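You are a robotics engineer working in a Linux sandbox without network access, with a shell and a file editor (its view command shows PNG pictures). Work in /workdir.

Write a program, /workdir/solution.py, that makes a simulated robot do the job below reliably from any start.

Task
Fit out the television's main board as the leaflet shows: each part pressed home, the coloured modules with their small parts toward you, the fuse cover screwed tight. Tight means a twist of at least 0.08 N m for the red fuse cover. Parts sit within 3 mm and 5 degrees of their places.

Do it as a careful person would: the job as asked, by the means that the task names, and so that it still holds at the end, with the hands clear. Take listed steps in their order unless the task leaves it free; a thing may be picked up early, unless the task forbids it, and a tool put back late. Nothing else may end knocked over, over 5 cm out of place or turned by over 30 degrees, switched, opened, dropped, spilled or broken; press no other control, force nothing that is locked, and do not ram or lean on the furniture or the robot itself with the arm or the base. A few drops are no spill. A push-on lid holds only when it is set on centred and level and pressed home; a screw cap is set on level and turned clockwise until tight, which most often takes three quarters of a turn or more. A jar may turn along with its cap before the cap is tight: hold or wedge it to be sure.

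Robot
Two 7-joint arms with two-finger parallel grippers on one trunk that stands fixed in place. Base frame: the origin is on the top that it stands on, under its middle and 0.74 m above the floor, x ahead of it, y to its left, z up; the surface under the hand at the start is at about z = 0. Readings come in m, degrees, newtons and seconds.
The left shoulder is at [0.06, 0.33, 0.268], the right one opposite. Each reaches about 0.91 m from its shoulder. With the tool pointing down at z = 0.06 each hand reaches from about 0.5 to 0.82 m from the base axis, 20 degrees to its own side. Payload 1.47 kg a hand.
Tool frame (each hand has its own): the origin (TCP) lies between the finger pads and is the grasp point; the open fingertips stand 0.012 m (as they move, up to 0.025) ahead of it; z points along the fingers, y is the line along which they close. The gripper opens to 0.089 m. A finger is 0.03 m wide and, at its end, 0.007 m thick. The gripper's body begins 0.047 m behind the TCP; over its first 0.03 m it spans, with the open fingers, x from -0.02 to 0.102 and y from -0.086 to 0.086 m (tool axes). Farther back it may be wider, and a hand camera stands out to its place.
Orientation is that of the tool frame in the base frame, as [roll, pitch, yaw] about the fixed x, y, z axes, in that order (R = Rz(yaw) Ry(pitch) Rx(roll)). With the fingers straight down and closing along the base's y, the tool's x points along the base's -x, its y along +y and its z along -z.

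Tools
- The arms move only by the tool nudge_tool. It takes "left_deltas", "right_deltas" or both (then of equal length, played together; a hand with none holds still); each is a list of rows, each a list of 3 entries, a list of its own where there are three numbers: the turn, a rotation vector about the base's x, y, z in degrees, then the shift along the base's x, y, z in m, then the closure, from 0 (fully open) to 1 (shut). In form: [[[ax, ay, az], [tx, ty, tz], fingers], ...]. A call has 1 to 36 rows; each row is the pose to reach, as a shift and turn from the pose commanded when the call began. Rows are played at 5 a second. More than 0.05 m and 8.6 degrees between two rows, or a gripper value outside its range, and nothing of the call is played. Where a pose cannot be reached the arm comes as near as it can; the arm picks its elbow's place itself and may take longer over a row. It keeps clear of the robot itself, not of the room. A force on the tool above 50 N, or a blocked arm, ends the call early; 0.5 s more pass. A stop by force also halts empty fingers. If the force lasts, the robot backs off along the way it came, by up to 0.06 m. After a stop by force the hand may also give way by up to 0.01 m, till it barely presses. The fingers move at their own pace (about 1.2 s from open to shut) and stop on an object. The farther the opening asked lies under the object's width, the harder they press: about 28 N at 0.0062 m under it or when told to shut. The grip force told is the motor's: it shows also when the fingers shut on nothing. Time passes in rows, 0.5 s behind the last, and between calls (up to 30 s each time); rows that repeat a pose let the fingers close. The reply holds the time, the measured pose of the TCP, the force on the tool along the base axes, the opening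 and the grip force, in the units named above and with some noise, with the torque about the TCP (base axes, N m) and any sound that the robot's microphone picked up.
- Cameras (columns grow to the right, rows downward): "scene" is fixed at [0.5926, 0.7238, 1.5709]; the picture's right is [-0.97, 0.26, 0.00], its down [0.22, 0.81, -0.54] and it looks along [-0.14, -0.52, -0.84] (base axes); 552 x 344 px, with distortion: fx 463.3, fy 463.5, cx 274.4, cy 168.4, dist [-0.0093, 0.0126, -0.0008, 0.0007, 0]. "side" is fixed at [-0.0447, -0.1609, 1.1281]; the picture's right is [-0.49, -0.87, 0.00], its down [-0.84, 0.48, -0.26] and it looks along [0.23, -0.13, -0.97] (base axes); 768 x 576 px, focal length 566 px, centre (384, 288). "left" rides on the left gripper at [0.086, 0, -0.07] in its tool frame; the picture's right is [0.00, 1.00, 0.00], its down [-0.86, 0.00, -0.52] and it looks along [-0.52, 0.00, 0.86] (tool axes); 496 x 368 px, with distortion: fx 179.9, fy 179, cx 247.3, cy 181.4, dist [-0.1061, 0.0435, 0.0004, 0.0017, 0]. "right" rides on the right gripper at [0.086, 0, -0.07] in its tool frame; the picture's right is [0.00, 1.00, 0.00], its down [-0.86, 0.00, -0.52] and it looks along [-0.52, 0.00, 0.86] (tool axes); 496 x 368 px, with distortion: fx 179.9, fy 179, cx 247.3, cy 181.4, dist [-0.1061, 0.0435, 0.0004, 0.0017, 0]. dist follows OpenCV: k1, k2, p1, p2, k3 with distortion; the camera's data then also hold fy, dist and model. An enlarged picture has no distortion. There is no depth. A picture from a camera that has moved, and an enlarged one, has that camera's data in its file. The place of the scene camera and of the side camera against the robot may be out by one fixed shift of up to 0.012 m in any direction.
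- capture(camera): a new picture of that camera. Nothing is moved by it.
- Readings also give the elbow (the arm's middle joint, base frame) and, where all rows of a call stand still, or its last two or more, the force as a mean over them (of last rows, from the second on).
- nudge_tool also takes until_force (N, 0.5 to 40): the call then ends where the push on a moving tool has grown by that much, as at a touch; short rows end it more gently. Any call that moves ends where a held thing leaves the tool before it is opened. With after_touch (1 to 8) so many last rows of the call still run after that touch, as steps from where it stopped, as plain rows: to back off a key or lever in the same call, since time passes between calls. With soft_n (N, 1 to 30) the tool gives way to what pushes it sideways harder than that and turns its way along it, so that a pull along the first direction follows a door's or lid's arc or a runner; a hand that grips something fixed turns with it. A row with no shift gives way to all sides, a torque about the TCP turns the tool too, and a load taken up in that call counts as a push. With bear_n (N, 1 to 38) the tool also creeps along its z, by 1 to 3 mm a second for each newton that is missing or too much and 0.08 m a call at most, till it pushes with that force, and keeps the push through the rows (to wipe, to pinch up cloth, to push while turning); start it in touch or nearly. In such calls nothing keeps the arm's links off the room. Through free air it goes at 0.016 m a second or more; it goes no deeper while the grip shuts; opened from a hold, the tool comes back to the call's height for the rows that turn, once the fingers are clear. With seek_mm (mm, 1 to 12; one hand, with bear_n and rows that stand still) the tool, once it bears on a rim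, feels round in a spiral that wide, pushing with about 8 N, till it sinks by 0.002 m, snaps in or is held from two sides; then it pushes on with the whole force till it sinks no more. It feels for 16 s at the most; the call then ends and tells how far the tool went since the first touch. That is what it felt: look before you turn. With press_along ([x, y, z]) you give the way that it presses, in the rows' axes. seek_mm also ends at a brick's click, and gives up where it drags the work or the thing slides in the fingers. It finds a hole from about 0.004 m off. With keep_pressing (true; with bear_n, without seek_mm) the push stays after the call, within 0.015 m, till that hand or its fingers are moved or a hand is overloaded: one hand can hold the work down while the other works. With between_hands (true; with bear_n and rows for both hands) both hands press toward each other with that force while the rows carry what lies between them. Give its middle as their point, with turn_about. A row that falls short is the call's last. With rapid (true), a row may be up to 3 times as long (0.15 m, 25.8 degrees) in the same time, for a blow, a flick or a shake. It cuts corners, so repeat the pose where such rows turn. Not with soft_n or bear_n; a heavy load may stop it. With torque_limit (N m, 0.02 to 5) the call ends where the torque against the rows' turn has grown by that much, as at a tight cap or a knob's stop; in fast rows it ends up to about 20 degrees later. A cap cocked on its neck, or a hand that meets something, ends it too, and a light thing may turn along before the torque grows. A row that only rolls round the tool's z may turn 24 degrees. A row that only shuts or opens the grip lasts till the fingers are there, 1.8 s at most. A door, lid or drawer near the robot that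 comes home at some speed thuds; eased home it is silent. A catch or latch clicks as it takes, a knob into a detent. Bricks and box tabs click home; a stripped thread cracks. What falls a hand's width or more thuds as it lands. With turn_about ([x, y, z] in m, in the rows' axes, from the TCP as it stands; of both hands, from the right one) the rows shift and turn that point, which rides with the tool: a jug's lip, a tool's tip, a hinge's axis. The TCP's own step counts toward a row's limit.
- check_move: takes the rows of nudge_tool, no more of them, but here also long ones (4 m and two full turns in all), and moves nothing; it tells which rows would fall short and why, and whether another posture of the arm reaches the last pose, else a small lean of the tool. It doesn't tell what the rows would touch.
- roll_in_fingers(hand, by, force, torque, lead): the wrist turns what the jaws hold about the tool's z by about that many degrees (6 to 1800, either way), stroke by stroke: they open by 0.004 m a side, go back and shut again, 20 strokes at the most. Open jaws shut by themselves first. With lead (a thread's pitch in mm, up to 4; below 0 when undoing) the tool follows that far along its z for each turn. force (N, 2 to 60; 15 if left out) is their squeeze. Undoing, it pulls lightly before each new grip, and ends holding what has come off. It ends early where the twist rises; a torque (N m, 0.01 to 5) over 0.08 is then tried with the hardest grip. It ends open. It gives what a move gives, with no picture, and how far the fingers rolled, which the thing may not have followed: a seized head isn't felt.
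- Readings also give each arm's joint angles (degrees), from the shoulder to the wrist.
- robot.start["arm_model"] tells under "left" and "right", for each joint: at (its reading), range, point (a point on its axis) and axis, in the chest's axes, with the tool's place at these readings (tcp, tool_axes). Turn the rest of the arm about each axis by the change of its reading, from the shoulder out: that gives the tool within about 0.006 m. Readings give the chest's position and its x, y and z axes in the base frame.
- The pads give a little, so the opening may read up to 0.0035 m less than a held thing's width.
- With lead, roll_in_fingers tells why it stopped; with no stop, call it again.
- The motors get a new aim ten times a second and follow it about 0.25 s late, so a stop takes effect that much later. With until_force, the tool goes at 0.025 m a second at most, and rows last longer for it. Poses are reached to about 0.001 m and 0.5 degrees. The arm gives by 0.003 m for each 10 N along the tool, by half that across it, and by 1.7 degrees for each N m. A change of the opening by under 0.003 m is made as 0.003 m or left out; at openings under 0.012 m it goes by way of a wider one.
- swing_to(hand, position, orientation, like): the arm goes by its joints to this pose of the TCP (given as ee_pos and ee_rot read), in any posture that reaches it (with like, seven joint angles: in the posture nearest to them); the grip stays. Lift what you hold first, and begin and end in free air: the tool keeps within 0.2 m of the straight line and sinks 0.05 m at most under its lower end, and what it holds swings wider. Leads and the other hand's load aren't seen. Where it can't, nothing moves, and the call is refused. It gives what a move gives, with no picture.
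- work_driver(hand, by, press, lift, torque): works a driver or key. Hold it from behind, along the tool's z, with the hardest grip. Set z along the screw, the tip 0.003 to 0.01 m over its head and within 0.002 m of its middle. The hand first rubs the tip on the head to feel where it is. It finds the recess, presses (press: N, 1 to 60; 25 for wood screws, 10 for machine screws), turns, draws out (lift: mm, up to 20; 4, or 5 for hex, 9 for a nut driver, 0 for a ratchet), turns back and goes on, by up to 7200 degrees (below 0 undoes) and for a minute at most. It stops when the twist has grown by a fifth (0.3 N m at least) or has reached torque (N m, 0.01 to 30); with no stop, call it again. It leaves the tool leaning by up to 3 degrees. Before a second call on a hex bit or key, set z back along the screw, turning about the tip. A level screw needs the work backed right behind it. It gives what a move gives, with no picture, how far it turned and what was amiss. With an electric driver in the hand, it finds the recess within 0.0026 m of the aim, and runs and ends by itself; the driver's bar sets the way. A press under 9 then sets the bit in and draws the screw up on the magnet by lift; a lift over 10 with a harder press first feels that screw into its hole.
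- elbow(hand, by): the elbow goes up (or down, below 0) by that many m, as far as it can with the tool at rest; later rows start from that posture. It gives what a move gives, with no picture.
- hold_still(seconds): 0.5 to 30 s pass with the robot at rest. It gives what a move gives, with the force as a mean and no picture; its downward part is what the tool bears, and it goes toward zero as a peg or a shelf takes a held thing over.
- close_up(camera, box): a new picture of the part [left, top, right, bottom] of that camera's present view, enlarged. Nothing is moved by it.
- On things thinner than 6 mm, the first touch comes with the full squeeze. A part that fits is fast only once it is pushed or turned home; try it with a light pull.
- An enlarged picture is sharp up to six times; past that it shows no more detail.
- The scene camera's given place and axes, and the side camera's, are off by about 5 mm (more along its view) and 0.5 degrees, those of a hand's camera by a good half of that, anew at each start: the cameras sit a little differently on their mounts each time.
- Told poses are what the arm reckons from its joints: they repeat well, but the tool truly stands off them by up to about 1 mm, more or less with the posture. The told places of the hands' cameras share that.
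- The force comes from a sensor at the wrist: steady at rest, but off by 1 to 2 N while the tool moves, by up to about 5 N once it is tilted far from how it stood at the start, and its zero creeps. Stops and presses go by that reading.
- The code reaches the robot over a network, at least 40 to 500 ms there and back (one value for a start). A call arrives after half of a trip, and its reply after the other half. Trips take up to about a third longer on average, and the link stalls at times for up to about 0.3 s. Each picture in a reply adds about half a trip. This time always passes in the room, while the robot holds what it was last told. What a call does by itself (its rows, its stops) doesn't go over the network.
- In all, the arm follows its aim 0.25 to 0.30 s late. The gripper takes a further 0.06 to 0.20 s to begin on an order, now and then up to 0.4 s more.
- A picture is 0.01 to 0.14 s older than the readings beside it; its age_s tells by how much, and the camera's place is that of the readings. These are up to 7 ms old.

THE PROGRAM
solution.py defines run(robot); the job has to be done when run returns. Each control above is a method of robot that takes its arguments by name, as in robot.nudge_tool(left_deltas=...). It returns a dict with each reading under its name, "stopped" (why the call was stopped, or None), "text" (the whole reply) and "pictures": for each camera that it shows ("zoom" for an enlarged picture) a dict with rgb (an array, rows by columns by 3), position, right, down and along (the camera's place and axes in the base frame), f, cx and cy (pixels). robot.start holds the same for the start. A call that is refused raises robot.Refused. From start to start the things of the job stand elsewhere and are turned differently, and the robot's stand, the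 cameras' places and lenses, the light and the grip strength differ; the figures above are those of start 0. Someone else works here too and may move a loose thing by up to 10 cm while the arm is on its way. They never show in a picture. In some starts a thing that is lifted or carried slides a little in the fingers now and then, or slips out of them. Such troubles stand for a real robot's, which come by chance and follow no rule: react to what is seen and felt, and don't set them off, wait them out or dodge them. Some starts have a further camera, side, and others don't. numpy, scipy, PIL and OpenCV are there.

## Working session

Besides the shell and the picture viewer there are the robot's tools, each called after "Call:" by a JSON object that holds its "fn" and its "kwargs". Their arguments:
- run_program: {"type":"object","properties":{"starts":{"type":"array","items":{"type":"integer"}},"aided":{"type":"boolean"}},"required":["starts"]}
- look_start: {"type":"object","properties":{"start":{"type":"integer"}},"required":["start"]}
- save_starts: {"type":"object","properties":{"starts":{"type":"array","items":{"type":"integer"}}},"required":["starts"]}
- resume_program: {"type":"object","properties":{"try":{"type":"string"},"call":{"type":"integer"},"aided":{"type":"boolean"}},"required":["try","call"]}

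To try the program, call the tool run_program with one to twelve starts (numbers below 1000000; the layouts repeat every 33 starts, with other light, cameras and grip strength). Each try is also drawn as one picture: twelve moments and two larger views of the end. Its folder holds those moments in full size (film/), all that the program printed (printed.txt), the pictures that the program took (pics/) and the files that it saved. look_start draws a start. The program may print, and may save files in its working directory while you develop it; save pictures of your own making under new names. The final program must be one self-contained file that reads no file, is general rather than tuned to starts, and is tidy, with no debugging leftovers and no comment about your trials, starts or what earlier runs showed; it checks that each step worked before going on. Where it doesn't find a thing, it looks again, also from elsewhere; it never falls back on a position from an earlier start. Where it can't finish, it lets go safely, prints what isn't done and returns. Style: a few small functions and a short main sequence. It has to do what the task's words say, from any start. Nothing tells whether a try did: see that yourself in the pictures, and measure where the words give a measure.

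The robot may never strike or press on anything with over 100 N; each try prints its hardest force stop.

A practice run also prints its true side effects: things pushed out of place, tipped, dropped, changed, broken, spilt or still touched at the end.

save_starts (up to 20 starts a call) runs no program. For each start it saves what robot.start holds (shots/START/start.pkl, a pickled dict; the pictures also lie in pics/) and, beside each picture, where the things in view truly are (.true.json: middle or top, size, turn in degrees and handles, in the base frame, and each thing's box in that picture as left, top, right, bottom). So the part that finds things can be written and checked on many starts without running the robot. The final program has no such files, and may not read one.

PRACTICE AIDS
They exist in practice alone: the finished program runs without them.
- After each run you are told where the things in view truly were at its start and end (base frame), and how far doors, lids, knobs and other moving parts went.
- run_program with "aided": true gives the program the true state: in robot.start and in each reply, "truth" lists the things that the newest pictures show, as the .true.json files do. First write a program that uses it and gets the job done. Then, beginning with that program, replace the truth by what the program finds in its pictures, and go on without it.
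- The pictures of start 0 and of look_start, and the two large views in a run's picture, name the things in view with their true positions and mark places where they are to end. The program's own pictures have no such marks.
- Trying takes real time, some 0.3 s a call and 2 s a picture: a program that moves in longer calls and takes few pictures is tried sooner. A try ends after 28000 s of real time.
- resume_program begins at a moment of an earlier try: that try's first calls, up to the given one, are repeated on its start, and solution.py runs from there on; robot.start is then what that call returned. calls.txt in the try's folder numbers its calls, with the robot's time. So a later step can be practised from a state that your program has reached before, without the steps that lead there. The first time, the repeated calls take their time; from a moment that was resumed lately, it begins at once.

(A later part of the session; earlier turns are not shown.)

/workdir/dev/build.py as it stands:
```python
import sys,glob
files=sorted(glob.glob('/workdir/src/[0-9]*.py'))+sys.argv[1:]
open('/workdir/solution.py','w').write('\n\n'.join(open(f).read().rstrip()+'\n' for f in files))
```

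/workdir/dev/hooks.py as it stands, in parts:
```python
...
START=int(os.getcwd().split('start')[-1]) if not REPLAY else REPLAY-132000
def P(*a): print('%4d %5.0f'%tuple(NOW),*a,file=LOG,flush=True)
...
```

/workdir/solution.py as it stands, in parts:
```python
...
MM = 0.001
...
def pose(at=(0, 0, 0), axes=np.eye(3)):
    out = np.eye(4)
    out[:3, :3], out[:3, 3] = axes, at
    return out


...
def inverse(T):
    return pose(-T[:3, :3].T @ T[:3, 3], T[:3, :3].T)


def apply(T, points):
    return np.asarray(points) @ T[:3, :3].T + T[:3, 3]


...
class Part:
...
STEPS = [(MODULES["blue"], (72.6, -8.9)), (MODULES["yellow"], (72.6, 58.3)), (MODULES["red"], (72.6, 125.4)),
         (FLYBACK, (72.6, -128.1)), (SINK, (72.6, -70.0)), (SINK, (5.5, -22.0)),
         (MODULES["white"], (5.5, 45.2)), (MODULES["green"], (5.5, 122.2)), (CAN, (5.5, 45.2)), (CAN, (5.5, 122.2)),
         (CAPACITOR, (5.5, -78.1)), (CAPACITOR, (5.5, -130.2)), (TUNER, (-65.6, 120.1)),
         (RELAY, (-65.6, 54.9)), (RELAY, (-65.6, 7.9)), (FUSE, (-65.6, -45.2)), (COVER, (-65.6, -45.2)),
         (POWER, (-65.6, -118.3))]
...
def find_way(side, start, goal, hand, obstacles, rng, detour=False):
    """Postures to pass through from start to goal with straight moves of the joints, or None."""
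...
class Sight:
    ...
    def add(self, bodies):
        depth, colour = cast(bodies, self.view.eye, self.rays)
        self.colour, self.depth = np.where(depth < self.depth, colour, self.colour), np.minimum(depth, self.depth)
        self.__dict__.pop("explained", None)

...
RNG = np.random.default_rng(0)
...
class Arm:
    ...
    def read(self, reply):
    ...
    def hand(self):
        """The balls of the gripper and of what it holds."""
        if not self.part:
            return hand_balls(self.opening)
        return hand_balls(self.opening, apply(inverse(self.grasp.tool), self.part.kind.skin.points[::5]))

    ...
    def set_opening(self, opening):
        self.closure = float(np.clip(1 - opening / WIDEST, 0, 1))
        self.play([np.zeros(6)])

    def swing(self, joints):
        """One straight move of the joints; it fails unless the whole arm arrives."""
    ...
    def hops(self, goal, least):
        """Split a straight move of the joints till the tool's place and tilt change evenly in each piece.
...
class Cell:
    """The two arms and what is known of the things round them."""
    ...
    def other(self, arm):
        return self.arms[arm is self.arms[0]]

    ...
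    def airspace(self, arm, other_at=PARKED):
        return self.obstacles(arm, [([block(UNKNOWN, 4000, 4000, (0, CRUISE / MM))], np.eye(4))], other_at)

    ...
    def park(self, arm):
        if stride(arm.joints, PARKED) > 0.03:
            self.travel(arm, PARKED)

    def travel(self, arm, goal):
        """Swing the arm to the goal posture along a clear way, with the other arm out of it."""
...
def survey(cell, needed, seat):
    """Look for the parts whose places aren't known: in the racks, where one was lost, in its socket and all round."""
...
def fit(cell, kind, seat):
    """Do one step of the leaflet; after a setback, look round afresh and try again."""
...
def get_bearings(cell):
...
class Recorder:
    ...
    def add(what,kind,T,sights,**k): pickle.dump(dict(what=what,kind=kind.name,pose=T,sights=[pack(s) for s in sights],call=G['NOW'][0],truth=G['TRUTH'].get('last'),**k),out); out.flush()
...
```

```bash
cd /workdir; for s in 363 375 372 368; do echo "=== $s"; grep -v "inspect" runs/024_start$s/log.txt | cut -c1-260 | tail -32; done
```

```text
=== 363
  20    34 calibrate(2s) left mount [-0.8  0.3  2.4 -0.3 -0.   0.1] board [ 309.7 -290.9    0.2    0.    -0.    -0. ]
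  35    64 calibrate right mount [ 2.1  0.3 -2.1 -0.1  0.1 -0.3] board [ 310.3 -289.7   -0.     0.1   -0.1   -0.3]
  35    64 ==== STEP 0 fuse
 237   420 survey(31s) missing [] green  [358  -8  32]; red mo [297  -8  33]; blue m [358  77  32]; yellow [238  78  32]; white  [297  78  33]; fuse [ 237 -677   22]; tuner [441 118  10]; shield [ 467 -113   28]; power  [ 116 -671   18]; relay [  95 -434    9]
 248   440 first_move right stopovers 0 cost 4.8 lean 0/0 w 6.3 open 20/20 tool [ 0.  -0.  47.8] to [ 244.2 -335.3   30. ]
 256   459 take   sup 0.62 refined [-0.5  1.2 -0.3  0.4 -0.2  0. ] opening 5.9
 262   472 check_hold   sup 0.62 0.46 0.45 0.24 change [ 0.1 -0.  -0.3  0.2  0.6  0. ] z[ -2  -1 100] T[long f [-1.3 -0.7  0.1] -1.0 1 [0.062, 0.094]]
 264   476 line_up   sup 0.57 socket [-0.6  0.1 -0.4]
 267   480 touch_down   by [ 0.1  0.1 -4.3] force [-0.5 -0.4  0.2] over floor 21.1
 279   499 press   nosnap 17.6:5 13.8:0 12.5:0 10.4:0 8.4:1 6.4:0 4.3:0 2.3:0 1.0:3 0.9:11 0.9:16 0.9:1 xy [-0.2 -0.4] left [-0.7  0.2  0.7]
 283   504 looks_seated   True sup 0.61 misfit [0.3 0.9 0.5] T[long f [ 0.2 -0.3 -0. ] -2.0 0 [0.03, 0.062]]
 283   504 insert RESULT fuse True
 283   504 ==== STEP 1 fuse cover
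 292   520 first_move right stopovers 1 cost 1.1 lean 15/15 w 23.3 open 37/37 tool [-2.6 -4.5 33.2] to [ 459.2 -570.7    0. ]
 300   537 take   sup 0.60 refined [ 1.3  0.2  0.3  0.7 -2.2  0. ] opening 22.9
 303   546 check_hold   sup 0.60 0.50 0.55 0.54 change [-0.7  0.1  0.4  0.2 -0.1 -0. ] z[  0  -1 100] 
 307   557 touch_down   by [ 0.4 -0.2 -4. ] force [0.2 0.  0.1] over floor 7.9
 319   578 first_move right stopovers 0 cost 4.3 lean 1/0 w 23.3 open 37/37 tool [ 0.  -0.  33.5] to [ 244.2 -335.3   41.5]
 327   595 take   sup 0.61 refined [-0.5  0.1  0.4  0.7  0.7 -0. ] opening 22.9
 333   608 check_hold   sup 0.61 0.62 0.72 0.36 change [-1.8  0.   1.7  0.2  0.4  0. ] z[ -1   0 100] 
 335   611 line_up   sup 0.59 socket [-0.7  0.1 -0.3]
 338   618 touch_down   by [  0.1  -0.2 -18.8] force [-0.3  0.1  0.3] over floor 8.5
 340   621 press   nosnap 5.4:6 5.3:0 xy [-0.1  0. ] left [-0.2  0.1  0.4]
 343   626 insert RESULT fuse cover False
 352   641 first_move left stopovers 0 cost 1.8 lean 0/0 w 23.3 open 37/37 tool [-0.  -0.  28.5] to [ 244.2 -335.3   41.5]
 363   664 take   sup 0.64 refined [ 0.1  0.7  0.5  0.  -0.1 -0. ] opening 22.9
 364   726    text  | fingers rolled: 1060.0 | strokes: 7
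 365   747    . roll_in_fingers the twist at the wrist rose to the torque asked for []
 365   747    text  | fingers rolled: 2.0 | strokes: 2 | stopped: the twist at the wrist rose to the torque asked for
 368   751 looks_seated   True sup 0.63 misfit [0.7 0.3 0.6] T[long f [ 0.2 -0.3  9.2] -2.0 0 [0.03, 0.062]]
 368   751 tighten RESULT fuse cover True
 370   756 END wall 507 cpu 48
=== 375
   6    10 locate_bench [ 310.3 -185.5    0. ] leaflet [223.1  -1.5   0. ]
  19    35 calibrate(2s) left mount [ 0.6 -1.3  2.2  0.   0.2 -0.2] board [ 310.9 -191.1    0.2   -0.    -0.1   -0.2]
  34    68 calibrate(2s) right mount [ 2.4 -0.  -1.8 -0.2  0.1 -0.3] board [ 309.9 -190.6    0.1    0.    -0.1   -0. ]
  34    68 ==== STEP 0 fuse
 244   471 survey(31s) missing [] green  [358  92  32]; red mo [298  92  32]; blue m [358 178  32]; white  [298 178  33]; yellow [238 177  32]; fuse [ 237 -576   23]; shield [440 110  27]; tuner [546 160   9]; power  [ 156 -491   19]; capaci [ 232 -636   13]; 
 252   484 first_move right stopovers 0 cost 3.7 lean 0/0 w 6.3 open 20/20 tool [ 0.  -0.  47.8] to [ 244.6 -235.9   30. ]
 261   504 take   sup 0.71 refined [-0.7 -0.1  0.7  0.5  0.7 -0. ] opening 6.4
 266   517 check_hold   sup 0.71 0.51 0.53 0.47 change [ 0.2  0.4 -0.5 -0.1  0.9  0. ] z[ -1  -1 100] T[long f [ 0.3 -0.7  1.6] 29.0 1 [0.061, 0.093]]
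 268   520 line_up   sup 0.61 socket [0.1 0.2 0.1]
 271   525 touch_down   by [ 0.  -0.1 -4.2] force [-0.2  0.1 -0.1] over floor 21.0
 283   545 press   nosnap 15.7:0 14.5:-0 12.0:0 10.0:-0 8.1:-0 6.2:-0 4.0:-0 2.2:0 1.4:4 1.2:10 1.2:14 1.1:0 xy [0.1 0.6] left [ 0.3 -0.2  0.1]
 287   550 looks_seated   True sup 0.73 misfit [0.3 0.4 0.6] T[long f [ 0.6 -0.9  0. ] 28.0 0 [0.03, 0.062]]
 287   550 insert RESULT fuse True
 287   550 ==== STEP 1 fuse cover
 295   566 first_move right stopovers 0 cost 4.0 lean 1/0 w 23.3 open 37/37 tool [ 0.  -0.  33.5] to [ 244.6 -235.9   41.5]
 305   588 take   sup 0.65 refined [-0.2  0.2  0.5  0.9  0.4 -0. ] opening 22.7
 312   603 check_hold   sup 0.65 0.58 0.66 0.43 change [-2.   0.5  1.2 -0.1  0.6  0. ] z[  0  -1 100] 
 314   607 line_up   sup 0.62 socket [0.1 0.3 0.6]
 317   613 touch_down   by [  0.4  -0.3 -19.8] force [-0.2 -0.2  0.1] over floor 8.1
 319   616 press   nosnap 5.1:6 5.1:0 xy [ 0.  -0.1] left [-0.4  0.   0.3]
 322   622 insert RESULT fuse cover False
 331   637 first_move left stopovers 0 cost 1.1 lean 0/0 w 23.3 open 37/37 tool [-0.  -0.  28.5] to [ 244.6 -235.9   41.5]
 339   653 take   sup 0.69 refined [-0.7  1.3 -0.5 -0.4 -0.  -0. ] opening 23.2
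 340   717    text  | fingers rolled: 1070.0 | strokes: 7
 341   737    . roll_in_fingers the twist at the wrist rose to the torque asked for []
 341   737    text  | fingers rolled: 1.0 | strokes: 2 | stopped: the twist at the wrist rose to the torque asked for
 344   741 looks_seated   True sup 0.71 misfit [0.4 1.  1.8] 
 344   741 tighten RESULT fuse cover True
 346   746 END wall 477 cpu 45
=== 372
   7    10 locate_bench [262.8  57.6   0. ] leaflet [192.1  54.2  -0. ]
  20    30 calibrate(2s) left mount [ 0.2  1.9  0.3 -0.2 -0.3 -0.1] board [259.9  60.4  -0.1   0.   -0.   -0.3]
  34    52 calibrate right mount [ 1.3  0.4 -4.6 -0.   0.  -0.1] board [260.1  59.8  -0.5   0.   -0.   -0. ]
  34    52 ==== STEP 0 fuse
 334   519 survey(51s) missing [] green  [308 342  32]; red mo [248 342  32]; blue m [307 428  31]; yellow [186 428  31]; white  [247 428  31]; fuse [ 187 -325   23]; shield [395 371  28]; shield [388 502  27]; power  [ 382 -297   19]; relay [ 225 -268   16]; 
 345   536 first_move left stopovers 0 cost 2.9 lean 15/15 w 6.3 open 20/20 tool [ 7.1  4.1 46.6] to [194.3  15.   29.6]
 356   556 take   sup 0.76 refined [-0.2 -0.4  0.9 -0.5  0.7  0. ] opening 6.3
 361   567 check_hold   sup 0.76 0.59 0.62 0.29 change [-0.2 -0.5 -0.2  0.2  0.3 -0. ] z[ -1   0 100] T[long f [ 0.4 -0.2  1.1] -120.0 1 [0.061, 0.093]]
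 363   569 line_up   sup 0.72 socket [0.7 0.1 0.6]
 366   575 touch_down   by [ -0.1   0.2 -21.4] force [-0.1  0.6  0.2] over floor 4.2
 370   580 press   nosnap 1.2:6 1.1:11 1.1:15 1.2:0 xy [0.1 0.1] left [0.2 0.4 0.3]
 374   584 looks_seated   True sup 0.73 misfit [0.4 0.4 0.6] T[long f [ 0.3 -0.  -0.4] -120.0 0 [0.03, 0.062]]
 374   584 insert RESULT fuse True
 374   584 ==== STEP 1 fuse cover
 381   595 first_move left stopovers 0 cost 1.0 lean 0/0 w 23.3 open 37/37 tool [-0.   0.  28.5] to [194.3  15.   41.1]
 390   611 take   sup 0.68 refined [-0.5 -0.1  0.7 -0.5  0.1  0. ] opening 23.1
 395   621 check_hold   sup 0.68 0.69 0.71 0.71 change [-0.2 -0.4  0.6  0.1  0.5 -0. ] z[ -1   0 100] 
 397   623 line_up   sup 0.72 socket [ 0.2 -0.1  0.7]
 400   630 touch_down   by [  0.5  -0.4 -19.2] force [ 0.1 -0.1  0. ] over floor 8.0
 402   632 press   nosnap 4.9:5 4.9:0 xy [-0.2 -0.1] left [0.2 0.1 0. ]
 405   636 insert RESULT fuse cover False
 414   648 first_move left stopovers 0 cost 0.6 lean 0/0 w 23.3 open 37/37 tool [-0.  -0.  28.5] to [194.3  15.   41.1]
 422   660 take   sup 0.80 refined [ 0.1  1.  -0.2 -0.3  0.2  0. ] opening 22.8
 423   723    text  | fingers rolled: 1030.0 | strokes: 7
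 424   745    . roll_in_fingers the twist at the wrist rose to the torque asked for []
 424   745    text  | fingers rolled: 31.0 | strokes: 2 | stopped: the twist at the wrist rose to the torque asked for
 427   748 looks_seated   True sup 0.69 misfit [1.  1.6 0.6] T[long f [ 0.3 -0.   8.9] -120.0 0 [0.03, 0.062]]
 427   748 tighten RESULT fuse cover True
 429   753 END wall 509 cpu 65
=== 368
   7    11 locate_bench [363.  -90.2  -0. ] leaflet [223.9  -0.5   0. ]
  20    30 calibrate left mount [ 0.3  2.8 -1.  -0.1 -0.1 -0.1] board [359.9 -90.8  -0.2   0.   -0.    0. ]
  34    55 calibrate right mount [-1.2 -2.1  3.1 -0.2 -0.1 -0. ] board [359.8 -90.1   0.1   0.   -0.   -0.1]
  34    55 ==== STEP 0 fuse
 146   233 SETBACK the left arm can't get there: no clear way
 255   417 survey(43s) missing [] green  [407 192  32]; red mo [347 192  32]; blue m [407 277  32]; yellow [288 277  32]; white  [347 277  31]; fuse [ 287 -475   22]; tuner [212 -71   9]; capaci [ 215 -196   12]; shield [188 281  27]; shield [481 195  27]; pow
 266   436 first_move right stopovers 0 cost 1.9 lean 0/0 w 6.3 open 20/20 tool [ 0.  -0.  47.8] to [ 294.2 -135.6   29.9]
 274   452 take   sup 0.66 refined [-0.2  0.1  0.3  0.3 -0.   0. ] opening 5.9
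 279   464 check_hold   sup 0.66 0.57 0.57 0.28 change [-0.4  0.8 -0.1 -0.1 -0.4  0. ] z[  1   0 100] T[long f [ 0.1 -0.8  0.6] -31.0 0 [0.06, 0.093]]
 281   467 line_up   sup 0.62 socket [-0.  -0.1  0.2]
 284   471 touch_down   by [ 0.5  0.4 -4.5] force [ 0.1 -0.2 -0.2] over floor 20.6
 296   488 press   nosnap 17.5:5 13.0:-0 10.6:-1 9.8:0 7.5:-0 5.6:0 3.3:-0 1.5:0 0.7:3 0.7:8 0.7:13 0.7:0 xy [-0.4 -0.8] left [-0.2  0.   0.3]
 300   492 looks_seated   True sup 0.70 misfit [0.4 0.7 0.7] T[long f [ 0.2 -0.6 -0.1] -32.0 0 [0.03, 0.062]]
 300   492 insert RESULT fuse True
 300   492 ==== STEP 1 fuse cover
 309   506 first_move right stopovers 0 cost 1.4 lean 0/0 w 23.3 open 37/37 tool [-0.  -0.  28.5] to [ 294.2 -135.6   41.4]
 317   523 take   sup 0.61 refined [ 0.2 -0.1 -0.2  0.2 -0.4  0. ] opening 22.9
 322   533 check_hold   sup 0.61 0.58 0.63 0.35 change [-1.  -0.   0.7 -0.1  0.4 -0. ] z[  0   1 100] 
 324   535 line_up   sup 0.58 socket [ 0.  -0.1  0.2]
 327   541 touch_down   by [  0.5   0.8 -21.7] force [-1.4  2.4 -0.2] over floor 6.0
 329   544 press   nosnap 3.0:6 3.0:-0 xy [0. 0.] left [-1.3  2.1 -0.2]
 332   549 insert RESULT fuse cover False
 342   565 first_move right stopovers 0 cost 0.7 lean 0/0 w 23.3 open 37/37 tool [-0.  -0.  28.5] to [ 294.2 -135.6   41.4]
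 350   578 take   sup 0.68 refined [-0.2  0.4 -0.   0.3 -0.1  0. ] opening 22.9
 351   639    text  | fingers rolled: 970.0 | strokes: 6
 352   662    . roll_in_fingers the twist at the wrist rose to the torque asked for []
 352   662    text  | fingers rolled: 86.0 | strokes: 3 | stopped: the twist at the wrist rose to the torque asked for
 355   666 looks_seated   True sup 0.68 misfit [0.5 1.  0.2] T[long f [ 0.2 -0.6  9.1] -32.0 0 [0.03, 0.062]]
 355   666 tighten(2s) RESULT fuse cover True
 357   670 END wall 464 cpu 58
```

View /workdir/runs/024_start363/film.png

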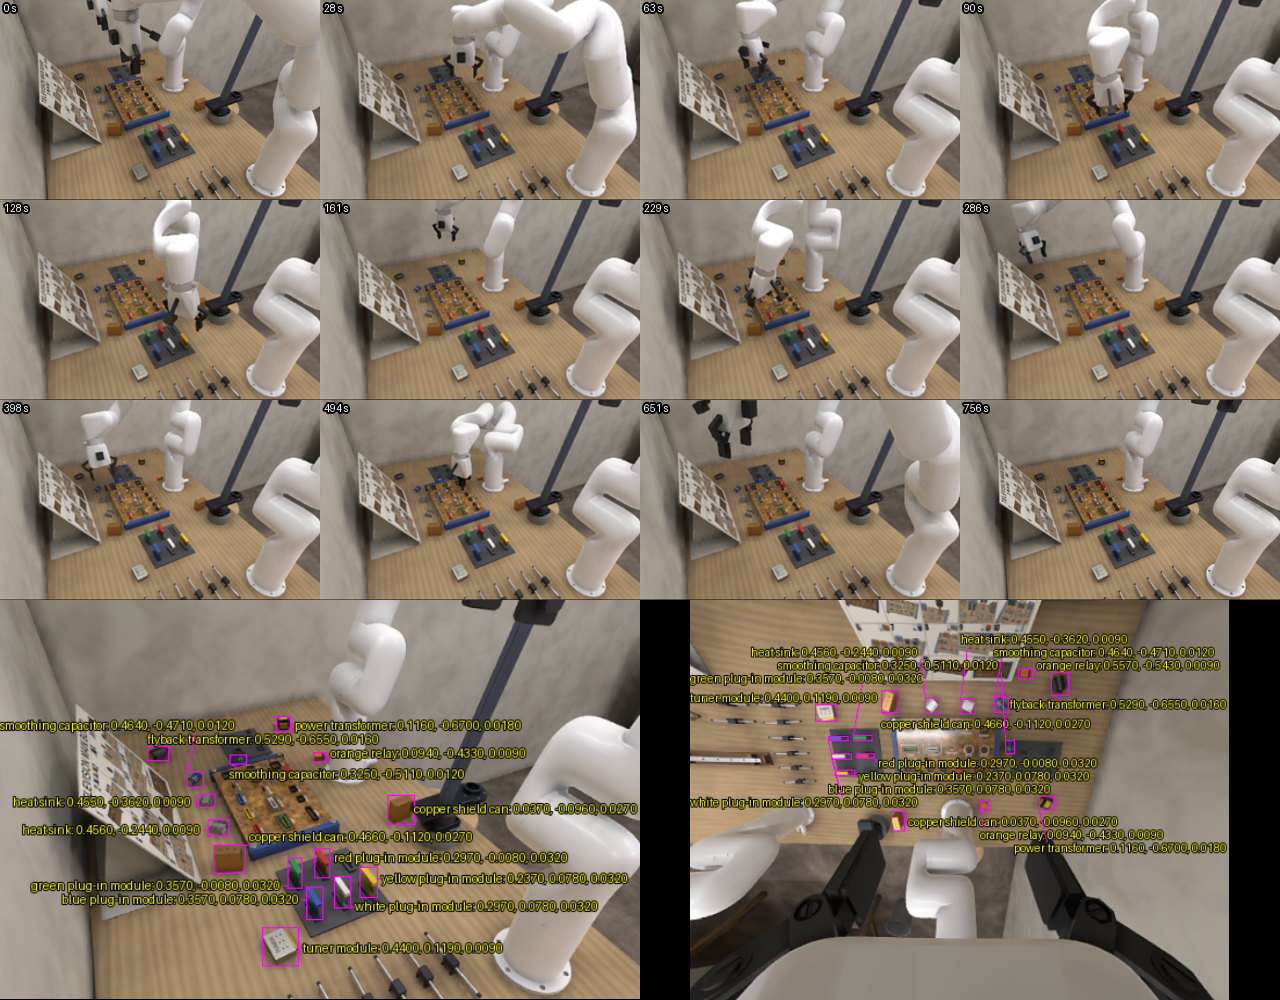

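```bash
cd /workdir && cat > dev/s15.py <<'EOF'
# drop practice: each listed part is dropped once on its way
DROPPED=set(); DR=np.random.default_rng(START)
ONLY=globals().get('ONLY',[0,1,2,6,7,15])
_lift=lift
def lift(cell,arm):
    _lift(cell,arm)
    if STEP[0] in DROPPED: return
    DROPPED.add(STEP[0]); mode=DR.choice(4); seat=STEP[1]
    if mode:
        goal=MOVE[0].put.joints
        if mode<3:
            way=find_way(arm.side,arm.joints,goal,arm.hand(),cell.airspace(arm,cell.other(arm).joints),RNG)
            if way:
                for hop in arm.hops(arm.joints+(way[0]-arm.joints)*DR.uniform(.3,.8),1): arm.swing(hop)
        else: cell.travel(arm,goal)
    P('DROP mode',mode,arm.part.kind.name,'at',apply(inverse(cell.board),arm.tcp[:3,3])*1e3)
    arm.set_opening(arm.opening+8*MM); arm.set_opening(0)
STEP=[0,None]; MOVE=[None]
_deliver=deliver
def deliver(cell,part,move,*a):
    MOVE[0]=move; return _deliver(cell,part,move,*a)
class Enough(Exception): pass
LIMIT=[1e9]
_face=Cell.face
def _f(s,*a,**k):
    if NOW[1]>LIMIT[0]: raise Enough()
    return _face(s,*a,**k)
Cell.face=_f
def _run(robot):
    cell=Cell(robot); get_bearings(cell); survey(cell,STEPS[0][0],cell.board)
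    for i in ONLY:
        kind,at=STEPS[i]; STEP[:]=i,cell.board @ pose(np.r_[at, kind.seat] * MM); t=NOW[1]; LIMIT[0]=t+700
        try: fit(cell,kind,STEP[1]); P('OUTCOME',kind.name,'ok %.0f'%(NOW[1]-t))
        except (Setback,Enough) as e:
            P('OUTCOME',kind.name,'FAILED %.0f'%(NOW[1]-t),e); cell.parts.append(Part(kind,pose((3,3,0)),True))
    for arm in cell.arms: cell.park(arm)
EOF
python3 dev/build.py dev/hooks.py dev/keep.py dev/s15.py && python3 -c "import ast;ast.parse(open('solution.py').read())"
```

```text
(no output)
```

Call:
{"fn": "run_program", "kwargs": {"starts": [365,366,370,374,377,381,386,391], "aided": true}}

```text
start 365: the program ran to its end; ended at 4730 s after 2902 calls; force stops 0; side effects: none; picture: runs/025_start365/film.png
truly, at the start (base frame, m): long fuse middle [0.287, -0.325, 0.022], turned -90.0 degrees; copper shield can middle [0.5, 0.511, 0.027], turned 97.0 degrees; copper shield can middle [0.131, 0.475, 0.027], turned -122.0 degrees; red plug-in module middle [0.347, 0.342, 0.032], turned -90.0 degrees; yellow plug-in module middle [0.287, 0.428, 0.032], turned -90.0 degrees; blue plug-in module middle [0.407, 0.428, 0.032], turned -90.0 degrees; green plug-in module middle [0.407, 0.342, 0.032], turned -90.0 degrees; white plug-in module middle [0.347, 0.428, 0.032], turned -90.0 degrees; tuner module middle [0.406, 0.272, 0.012], turned -86.0 degrees; orange relay middle [0.131, -0.213, 0.009], turned 38.0 degrees; orange relay middle [0.666, -0.209, 0.009], turned 136.0 degrees; flyback transformer middle [0.353, -0.177, 0.022], turned -105.0 degrees; power transformer middle [0.399, -0.428, 0.018], turned -68.0 degrees; smoothing capacitor middle [0.505, -0.127, 0.012], turned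 19.0 degrees; smoothing capacitor middle [0.422, -0.245, 0.013], turned 131.0 degrees; heat sink middle [0.483, -0.049, 0.009], turned 165.0 degrees
truly, at the end (base frame, m): long fuse middle [0.17, 0.079, 0.003], turned -90.0 degrees; copper shield can middle [0.5, 0.511, 0.027], turned 97.0 degrees; copper shield can middle [0.131, 0.475, 0.027], turned -122.0 degrees; red plug-in module middle [0.671, 0.325, 0.006], turned -1.0 degrees; yellow plug-in module middle [0.164, -0.12, 0.006], turned 90.0 degrees; blue plug-in module middle [0.751, 0.248, 0.008], turned 43.0 degrees; green plug-in module middle [0.168, 0.179, 0.006], turned 60.0 degrees; white plug-in module middle [0.365, 0.111, 0.058], turned -90.0 degrees; tuner module middle [0.406, 0.272, 0.012], turned -86.0 degrees; orange relay middle [0.131, -0.213, 0.009], turned 38.0 degrees; orange relay middle [0.666, -0.209, 0.009], turned 136.0 degrees; flyback transformer middle [0.353, -0.177, 0.022], turned -105.0 degrees; power transformer middle [0.399, -0.428, 0.018], turned -68.0 degrees; smoothing capacitor middle [0.505, -0.127, 0.012], turned 19.0 degrees; smoothing capacitor middle [0.422, -0.245, 0.013], turned 131.0 degrees; heat sink middle [0.483, -0.049, 0.009], turned 165.0 degrees

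start 366: the program ran to its end; ended at 3723 s after 1925 calls; force stops 0; side effects: none; picture: runs/025_start366/film.png
truly, at the start (base frame, m): copper shield can middle [0.583, 0.071, 0.027], turned -144.0 degrees; copper shield can middle [0.161, -0.051, 0.027], turned -34.0 degrees; red plug-in module middle [0.347, -0.058, 0.032], turned -90.0 degrees; yellow plug-in module middle [0.287, 0.028, 0.032], turned -90.0 degrees; blue plug-in module middle [0.407, 0.028, 0.032], turned -90.0 degrees; green plug-in module middle [0.407, -0.058, 0.032], turned -90.0 degrees; white plug-in module middle [0.347, 0.028, 0.032], turned -90.0 degrees; tuner module middle [0.106, 0.078, 0.009], turned -54.0 degrees; orange relay middle [0.211, -0.707, 0.009], turned -177.0 degrees; orange relay middle [0.166, -0.399, 0.009], turned 40.0 degrees; flyback transformer middle [0.597, -0.681, 0.016], turned -125.0 degrees; power transformer middle [0.456, -0.628, 0.018], turned -149.0 degrees; smoothing capacitor middle [0.458, -0.79, 0.012], turned 56.0 degrees; smoothing capacitor middle [0.364, -0.8, 0.013], turned -116.0 degrees; heat sink middle [0.61, -0.758, 0.009], turned 147.0 degrees; heat sink middle [0.154, -0.569, 0.009], turned -141.0 degrees
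truly, at the end (base frame, m): copper shield can middle [0.583, 0.071, 0.027], turned -144.0 degrees; copper shield can middle [0.161, -0.051, 0.027], turned -34.0 degrees; red plug-in module middle [0.703, -0.112, 0.006], turned -104.0 degrees; yellow plug-in module middle [0.432, -0.282, 0.054], turned -90.0 degrees; blue plug-in module middle [0.528, -0.042, 0.025], turned 108.0 degrees; green plug-in module middle [0.365, -0.217, 0.054], turned -90.0 degrees; white plug-in module middle [0.68, 0.0, 0.005], turned -35.0 degrees; tuner module middle [0.106, 0.078, 0.009], turned -54.0 degrees; orange relay middle [0.211, -0.707, 0.009], turned -177.0 degrees; orange relay middle [0.166, -0.399, 0.009], turned 40.0 degrees; flyback transformer middle [0.597, -0.681, 0.016], turned -125.0 degrees; power transformer middle [0.456, -0.628, 0.018], turned -149.0 degrees; smoothing capacitor middle [0.458, -0.79, 0.012], turned 56.0 degrees; smoothing capacitor middle [0.364, -0.8, 0.013], turned -116.0 degrees; heat sink middle [0.61, -0.758, 0.009], turned 147.0 degrees; heat sink middle [0.154, -0.569, 0.009], turned -141.0 degrees

start 370: the program ran to its end; ended at 4074 s after 2591 calls; force stops 0; side effects: none; picture: runs/025_start370/film.png
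truly, at the start (base frame, m): copper shield can middle [0.495, 0.092, 0.027], turned 9.0 degrees; copper shield can middle [0.213, -0.019, 0.027], turned 11.0 degrees; red plug-in module middle [0.347, 0.142, 0.032], turned -90.0 degrees; yellow plug-in module middle [0.287, 0.228, 0.032], turned -90.0 degrees; blue plug-in module middle [0.407, 0.228, 0.032], turned -90.0 degrees; green plug-in module middle [0.407, 0.142, 0.032], turned -90.0 degrees; white plug-in module middle [0.347, 0.228, 0.032], turned -90.0 degrees; tuner module middle [0.205, 0.299, 0.009], turned 69.0 degrees; orange relay middle [0.515, -0.397, 0.009], turned -178.0 degrees; orange relay middle [0.491, -0.547, 0.009], turned -137.0 degrees; flyback transformer middle [0.603, -0.422, 0.016], turned -142.0 degrees; power transformer middle [0.515, -0.31, 0.018], turned -111.0 degrees; smoothing capacitor middle [0.16, -0.129, 0.012], turned -165.0 degrees; smoothing capacitor middle [0.109, -0.467, 0.012], turned 111.0 degrees; heat sink middle [0.463, -0.44, 0.009], turned -70.0 degrees; heat sink middle [0.448, -0.636, 0.009], turned 65.0 degrees
truly, at the end (base frame, m): copper shield can middle [0.495, 0.092, 0.027], turned 9.0 degrees; copper shield can middle [0.213, -0.019, 0.027], turned 11.0 degrees; red plug-in module middle [0.629, 0.221, 0.012], turned -87.0 degrees; yellow plug-in module middle [0.432, -0.082, 0.054], turned -90.0 degrees; blue plug-in module middle [0.638, 0.179, 0.006], turned 67.0 degrees; green plug-in module middle [0.689, 0.301, 0.006], turned -60.0 degrees; white plug-in module middle [0.343, 0.365, 0.023], turned -88.0 degrees; tuner module middle [0.205, 0.299, 0.009], turned 69.0 degrees; orange relay middle [0.515, -0.397, 0.009], turned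 -178.0 degrees; orange relay middle [0.491, -0.547, 0.009], turned -137.0 degrees; flyback transformer middle [0.603, -0.422, 0.016], turned -142.0 degrees; power transformer middle [0.515, -0.31, 0.018], turned -111.0 degrees; smoothing capacitor middle [0.16, -0.129, 0.012], turned -165.0 degrees; smoothing capacitor middle [0.109, -0.467, 0.012], turned 111.0 degrees; heat sink middle [0.463, -0.44, 0.009], turned -70.0 degrees; heat sink middle [0.448, -0.636, 0.009], turned 65.0 degrees

start 374: the program ran to its end; ended at 4176 s after 2536 calls; force stops 0; side effects: none; picture: runs/025_start374/film.png
truly, at the start (base frame, m): copper shield can middle [0.134, 0.187, 0.027], turned -54.0 degrees; copper shield can middle [0.513, 0.024, 0.027], turned 156.0 degrees; red plug-in module middle [0.347, 0.342, 0.032], turned -90.0 degrees; yellow plug-in module middle [0.287, 0.428, 0.032], turned -90.0 degrees; blue plug-in module middle [0.407, 0.428, 0.032], turned -90.0 degrees; green plug-in module middle [0.407, 0.342, 0.032], turned -90.0 degrees; white plug-in module middle [0.347, 0.428, 0.032], turned -90.0 degrees; tuner module middle [0.208, 0.094, 0.009], turned 121.0 degrees; orange relay middle [0.337, -0.159, 0.009], turned 103.0 degrees; orange relay middle [0.195, -0.111, 0.009], turned 27.0 degrees; flyback transformer middle [0.256, -0.154, 0.016], turned 1.0 degrees; power transformer middle [0.197, -0.408, 0.018], turned -152.0 degrees; smoothing capacitor middle [0.584, -0.236, 0.012], turned 36.0 degrees; smoothing capacitor middle [0.22, -0.014, 0.012], turned -154.0 degrees; heat sink middle [0.463, -0.348, 0.009], turned 90.0 degrees; heat sink middle [0.503, -0.153, 0.009], turned 132.0 degrees
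truly, at the end (base frame, m): long fuse middle [0.294, 0.015, 0.046], turned -143.0 degrees; copper shield can middle [0.134, 0.187, 0.027], turned -54.0 degrees; copper shield can middle [0.514, -0.014, 0.013], turned 105.0 degrees; red plug-in module middle [0.589, 0.479, 0.006], turned -60.0 degrees; yellow plug-in module middle [0.53, 0.349, 0.005], turned 12.0 degrees; blue plug-in module middle [0.601, 0.414, 0.006], turned 76.0 degrees; green plug-in module middle [0.53, 0.22, 0.006], turned -31.0 degrees; white plug-in module middle [0.561, 0.025, 0.009], turned -3.0 degrees; tuner module middle [0.208, 0.094, 0.009], turned 121.0 degrees; orange relay middle [0.337, -0.159, 0.009], turned 103.0 degrees; orange relay middle [0.195, -0.111, 0.009], turned 27.0 degrees; flyback transformer middle [0.256, -0.154, 0.016], turned 1.0 degrees; power transformer middle [0.197, -0.408, 0.018], turned -152.0 degrees; smoothing capacitor middle [0.584, -0.236, 0.012], turned 36.0 degrees; smoothing capacitor middle [0.22, -0.014, 0.012], turned -154.0 degrees; heat sink middle [0.463, -0.348, 0.009], turned 90.0 degrees

start 377: the program ran to its end; ended at 3499 s after 2062 calls; force stops 0; side effects: none; picture: runs/025_start377/film.png
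truly, at the start (base frame, m): long fuse middle [0.287, -0.425, 0.022], turned -90.0 degrees; copper shield can middle [0.55, 0.289, 0.027], turned 101.0 degrees; copper shield can middle [0.229, 0.209, 0.027], turned -143.0 degrees; red plug-in module middle [0.347, 0.242, 0.032], turned -90.0 degrees; yellow plug-in module middle [0.287, 0.328, 0.032], turned -90.0 degrees; blue plug-in module middle [0.407, 0.328, 0.032], turned -90.0 degrees; green plug-in module middle [0.407, 0.242, 0.032], turned -90.0 degrees; white plug-in module middle [0.347, 0.328, 0.032], turned -90.0 degrees; tuner module middle [0.507, 0.163, 0.009], turned 173.0 degrees; orange relay middle [0.543, -0.344, 0.009], turned 80.0 degrees; orange relay middle [0.2, -0.208, 0.009], turned -6.0 degrees; flyback transformer middle [0.187, -0.013, 0.016], turned 60.0 degrees; power transformer middle [0.639, -0.328, 0.018], turned 84.0 degrees; smoothing capacitor middle [0.504, -0.254, 0.012], turned 134.0 degrees; smoothing capacitor middle [0.54, -0.194, 0.012], turned -116.0 degrees; heat sink middle [0.169, -0.325, 0.009], turned -135.0 degrees
truly, at the end (base frame, m): long fuse middle [0.294, -0.085, 0.046], turned 26.0 degrees; copper shield can middle [0.55, 0.289, 0.027], turned 101.0 degrees; copper shield can middle [0.229, 0.209, 0.027], turned -143.0 degrees; red plug-in module middle [0.758, 0.376, 0.006], turned 74.0 degrees; yellow plug-in module middle [0.677, 0.319, 0.006], turned -30.0 degrees; blue plug-in module middle [0.71, 0.308, 0.011], turned 56.0 degrees; green plug-in module middle [0.365, 0.082, 0.054], turned -90.0 degrees; white plug-in module middle [0.332, 0.006, 0.035], turned -90.0 degrees; tuner module middle [0.507, 0.163, 0.009], turned 173.0 degrees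; orange relay middle [0.543, -0.344, 0.009], turned 80.0 degrees; orange relay middle [0.2, -0.208, 0.009], turned -6.0 degrees; flyback transformer middle [0.187, -0.013, 0.016], turned 60.0 degrees; power transformer middle [0.639, -0.328, 0.018], turned 84.0 degrees; smoothing capacitor middle [0.504, -0.254, 0.012], turned 134.0 degrees; smoothing capacitor middle [0.54, -0.194, 0.012], turned -116.0 degrees; heat sink middle [0.169, -0.325, 0.009], turned -135.0 degrees

start 381: the program ran to its end; ended at 3521 s after 2243 calls; force stops 0; side effects: none; picture: runs/025_start381/film.png
truly, at the start (base frame, m): long fuse middle [0.287, -0.325, 0.022], turned -90.0 degrees; copper shield can middle [0.642, 0.372, 0.027], turned -135.0 degrees; copper shield can middle [0.507, 0.315, 0.027], turned 15.0 degrees; red plug-in module middle [0.347, 0.342, 0.032], turned -90.0 degrees; yellow plug-in module middle [0.287, 0.428, 0.032], turned -90.0 degrees; blue plug-in module middle [0.407, 0.428, 0.032], turned -90.0 degrees; green plug-in module middle [0.407, 0.342, 0.032], turned -90.0 degrees; white plug-in module middle [0.347, 0.428, 0.032], turned -90.0 degrees; tuner module middle [0.432, 0.269, 0.009], turned -174.0 degrees; orange relay middle [0.488, 0.035, 0.009], turned 65.0 degrees; orange relay middle [0.44, -0.22, 0.009], turned 91.0 degrees; flyback transformer middle [0.143, -0.005, 0.016], turned -46.0 degrees; power transformer middle [0.654, -0.218, 0.018], turned 37.0 degrees; smoothing capacitor middle [0.498, -0.126, 0.012], turned 148.0 degrees; smoothing capacitor middle [0.238, -0.307, 0.012], turned 136.0 degrees; heat sink middle [0.484, 0.163, 0.009], turned -83.0 degrees
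truly, at the end (base frame, m): long fuse middle [0.143, -0.286, 0.003], turned -162.0 degrees; copper shield can middle [0.642, 0.372, 0.027], turned -135.0 degrees; copper shield can middle [0.507, 0.315, 0.027], turned 15.0 degrees; red plug-in module middle [0.173, -0.169, 0.006], turned 60.0 degrees; yellow plug-in module middle [0.432, 0.118, 0.054], turned -90.0 degrees; blue plug-in module middle [0.432, 0.051, 0.054], turned -90.0 degrees; green plug-in module middle [0.679, 0.519, 0.006], turned 90.0 degrees; white plug-in module middle [0.156, -0.208, 0.01], turned 125.0 degrees; tuner module middle [0.432, 0.269, 0.009], turned -174.0 degrees; orange relay middle [0.488, 0.035, 0.009], turned 65.0 degrees; orange relay middle [0.44, -0.22, 0.009], turned 91.0 degrees; flyback transformer middle [0.143, -0.005, 0.016], turned -46.0 degrees; power transformer middle [0.61, -0.24, 0.018], turned 39.0 degrees; smoothing capacitor middle [0.498, -0.126, 0.012], turned 148.0 degrees; smoothing capacitor middle [0.238, -0.307, 0.012], turned 136.0 degrees; heat sink middle [0.484, 0.163, 0.009], turned -83.0 degrees

start 386: the program ran to its end; ended at 4441 s after 2555 calls; force stops 0; side effects: none; picture: runs/025_start386/film.png
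truly, at the start (base frame, m): long fuse middle [0.287, -0.425, 0.022], turned -90.0 degrees; copper shield can middle [0.56, 0.312, 0.027], turned -121.0 degrees; copper shield can middle [0.462, 0.268, 0.027], turned -126.0 degrees; red plug-in module middle [0.347, 0.242, 0.032], turned -90.0 degrees; yellow plug-in module middle [0.287, 0.328, 0.032], turned -90.0 degrees; blue plug-in module middle [0.407, 0.328, 0.032], turned -90.0 degrees; green plug-in module middle [0.407, 0.242, 0.032], turned -90.0 degrees; white plug-in module middle [0.347, 0.328, 0.032], turned -90.0 degrees; tuner module middle [0.649, 0.345, 0.009], turned 62.0 degrees; orange relay middle [0.506, -0.391, 0.009], turned 94.0 degrees; orange relay middle [0.185, -0.076, 0.009], turned 139.0 degrees; flyback transformer middle [0.509, -0.041, 0.016], turned 43.0 degrees; power transformer middle [0.412, -0.265, 0.018], turned 97.0 degrees; smoothing capacitor middle [0.509, -0.461, 0.012], turned -157.0 degrees; smoothing capacitor middle [0.461, -0.339, 0.012], turned 12.0 degrees; heat sink middle [0.504, -0.144, 0.009], turned 116.0 degrees
truly, at the end (base frame, m): long fuse middle [0.339, -0.181, 0.044], turned -37.0 degrees; copper shield can middle [0.56, 0.312, 0.027], turned -121.0 degrees; copper shield can middle [0.463, 0.271, 0.027], turned -131.0 degrees; red plug-in module middle [0.17, 0.201, 0.006], turned -30.0 degrees; yellow plug-in module middle [0.169, 0.08, 0.006], turned -30.0 degrees; blue plug-in module middle [0.432, -0.049, 0.054], turned -91.0 degrees; green plug-in module middle [0.169, 0.06, 0.015], turned 178.0 degrees; white plug-in module middle [0.365, 0.012, 0.059], turned -90.0 degrees; tuner module middle [0.649, 0.345, 0.009], turned 62.0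 degrees; orange relay middle [0.506, -0.391, 0.009], turned 94.0 degrees; orange relay middle [0.185, -0.076, 0.009], turned 139.0 degrees; flyback transformer middle [0.509, -0.041, 0.016], turned 43.0 degrees; power transformer middle [0.412, -0.265, 0.018], turned 97.0 degrees; smoothing capacitor middle [0.509, -0.461, 0.012], turned -157.0 degrees; smoothing capacitor middle [0.461, -0.339, 0.012], turned 12.0 degrees; heat sink middle [0.504, -0.144, 0.009], turned 116.0 degrees

start 391: the program ran to its end; ended at 4423 s after 2625 calls; force stops 0; side effects: none; picture: runs/025_start391/film.png
truly, at the start (base frame, m): long fuse middle [0.287, -0.425, 0.022], turned -90.0 degrees; copper shield can middle [0.623, 0.336, 0.027], turned 165.0 degrees; copper shield can middle [0.496, 0.013, 0.027], turned 169.0 degrees; red plug-in module middle [0.347, 0.242, 0.032], turned -90.0 degrees; yellow plug-in module middle [0.287, 0.328, 0.032], turned -90.0 degrees; blue plug-in module middle [0.407, 0.328, 0.032], turned -90.0 degrees; green plug-in module middle [0.407, 0.242, 0.032], turned -90.0 degrees; white plug-in module middle [0.347, 0.328, 0.032], turned -90.0 degrees; tuner module middle [0.121, 0.205, 0.009], turned 6.0 degrees; orange relay middle [0.389, -0.43, 0.015], turned -60.0 degrees; orange relay middle [0.641, -0.369, 0.009], turned 149.0 degrees; flyback transformer middle [0.461, -0.324, 0.016], turned 14.0 degrees; power transformer middle [0.219, -0.264, 0.018], turned -39.0 degrees; smoothing capacitor middle [0.459, -0.391, 0.012], turned -101.0 degrees; smoothing capacitor middle [0.208, -0.479, 0.012], turned 137.0 degrees; heat sink middle [0.218, -0.119, 0.009], turned 161.0 degrees
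truly, at the end (base frame, m): long fuse middle [0.294, -0.085, 0.046], turned -21.0 degrees; copper shield can middle [0.623, 0.336, 0.027], turned 165.0 degrees; copper shield can middle [0.496, 0.013, 0.027], turned 169.0 degrees; red plug-in module middle [0.194, 0.305, 0.009], turned -172.0 degrees; yellow plug-in module middle [0.156, 0.345, 0.006], turned -75.0 degrees; blue plug-in module middle [0.533, 0.237, 0.025], turned 70.0 degrees; green plug-in module middle [0.681, -0.52, 0.006], turned 90.0 degrees; white plug-in module middle [0.364, 0.013, 0.059], turned -90.0 degrees; tuner module middle [0.121, 0.205, 0.009], turned 6.0 degrees; orange relay middle [0.389, -0.43, 0.015], turned -60.0 degrees; orange relay middle [0.641, -0.369, 0.009], turned 149.0 degrees; flyback transformer middle [0.461, -0.324, 0.016], turned 14.0 degrees; power transformer middle [0.219, -0.264, 0.018], turned -39.0 degrees; smoothing capacitor middle [0.459, -0.391, 0.012], turned -101.0 degrees; smoothing capacitor middle [0.208, -0.479, 0.012], turned 137.0 degrees; heat sink middle [0.218, -0.119, 0.009], turned 161.0 degrees
```

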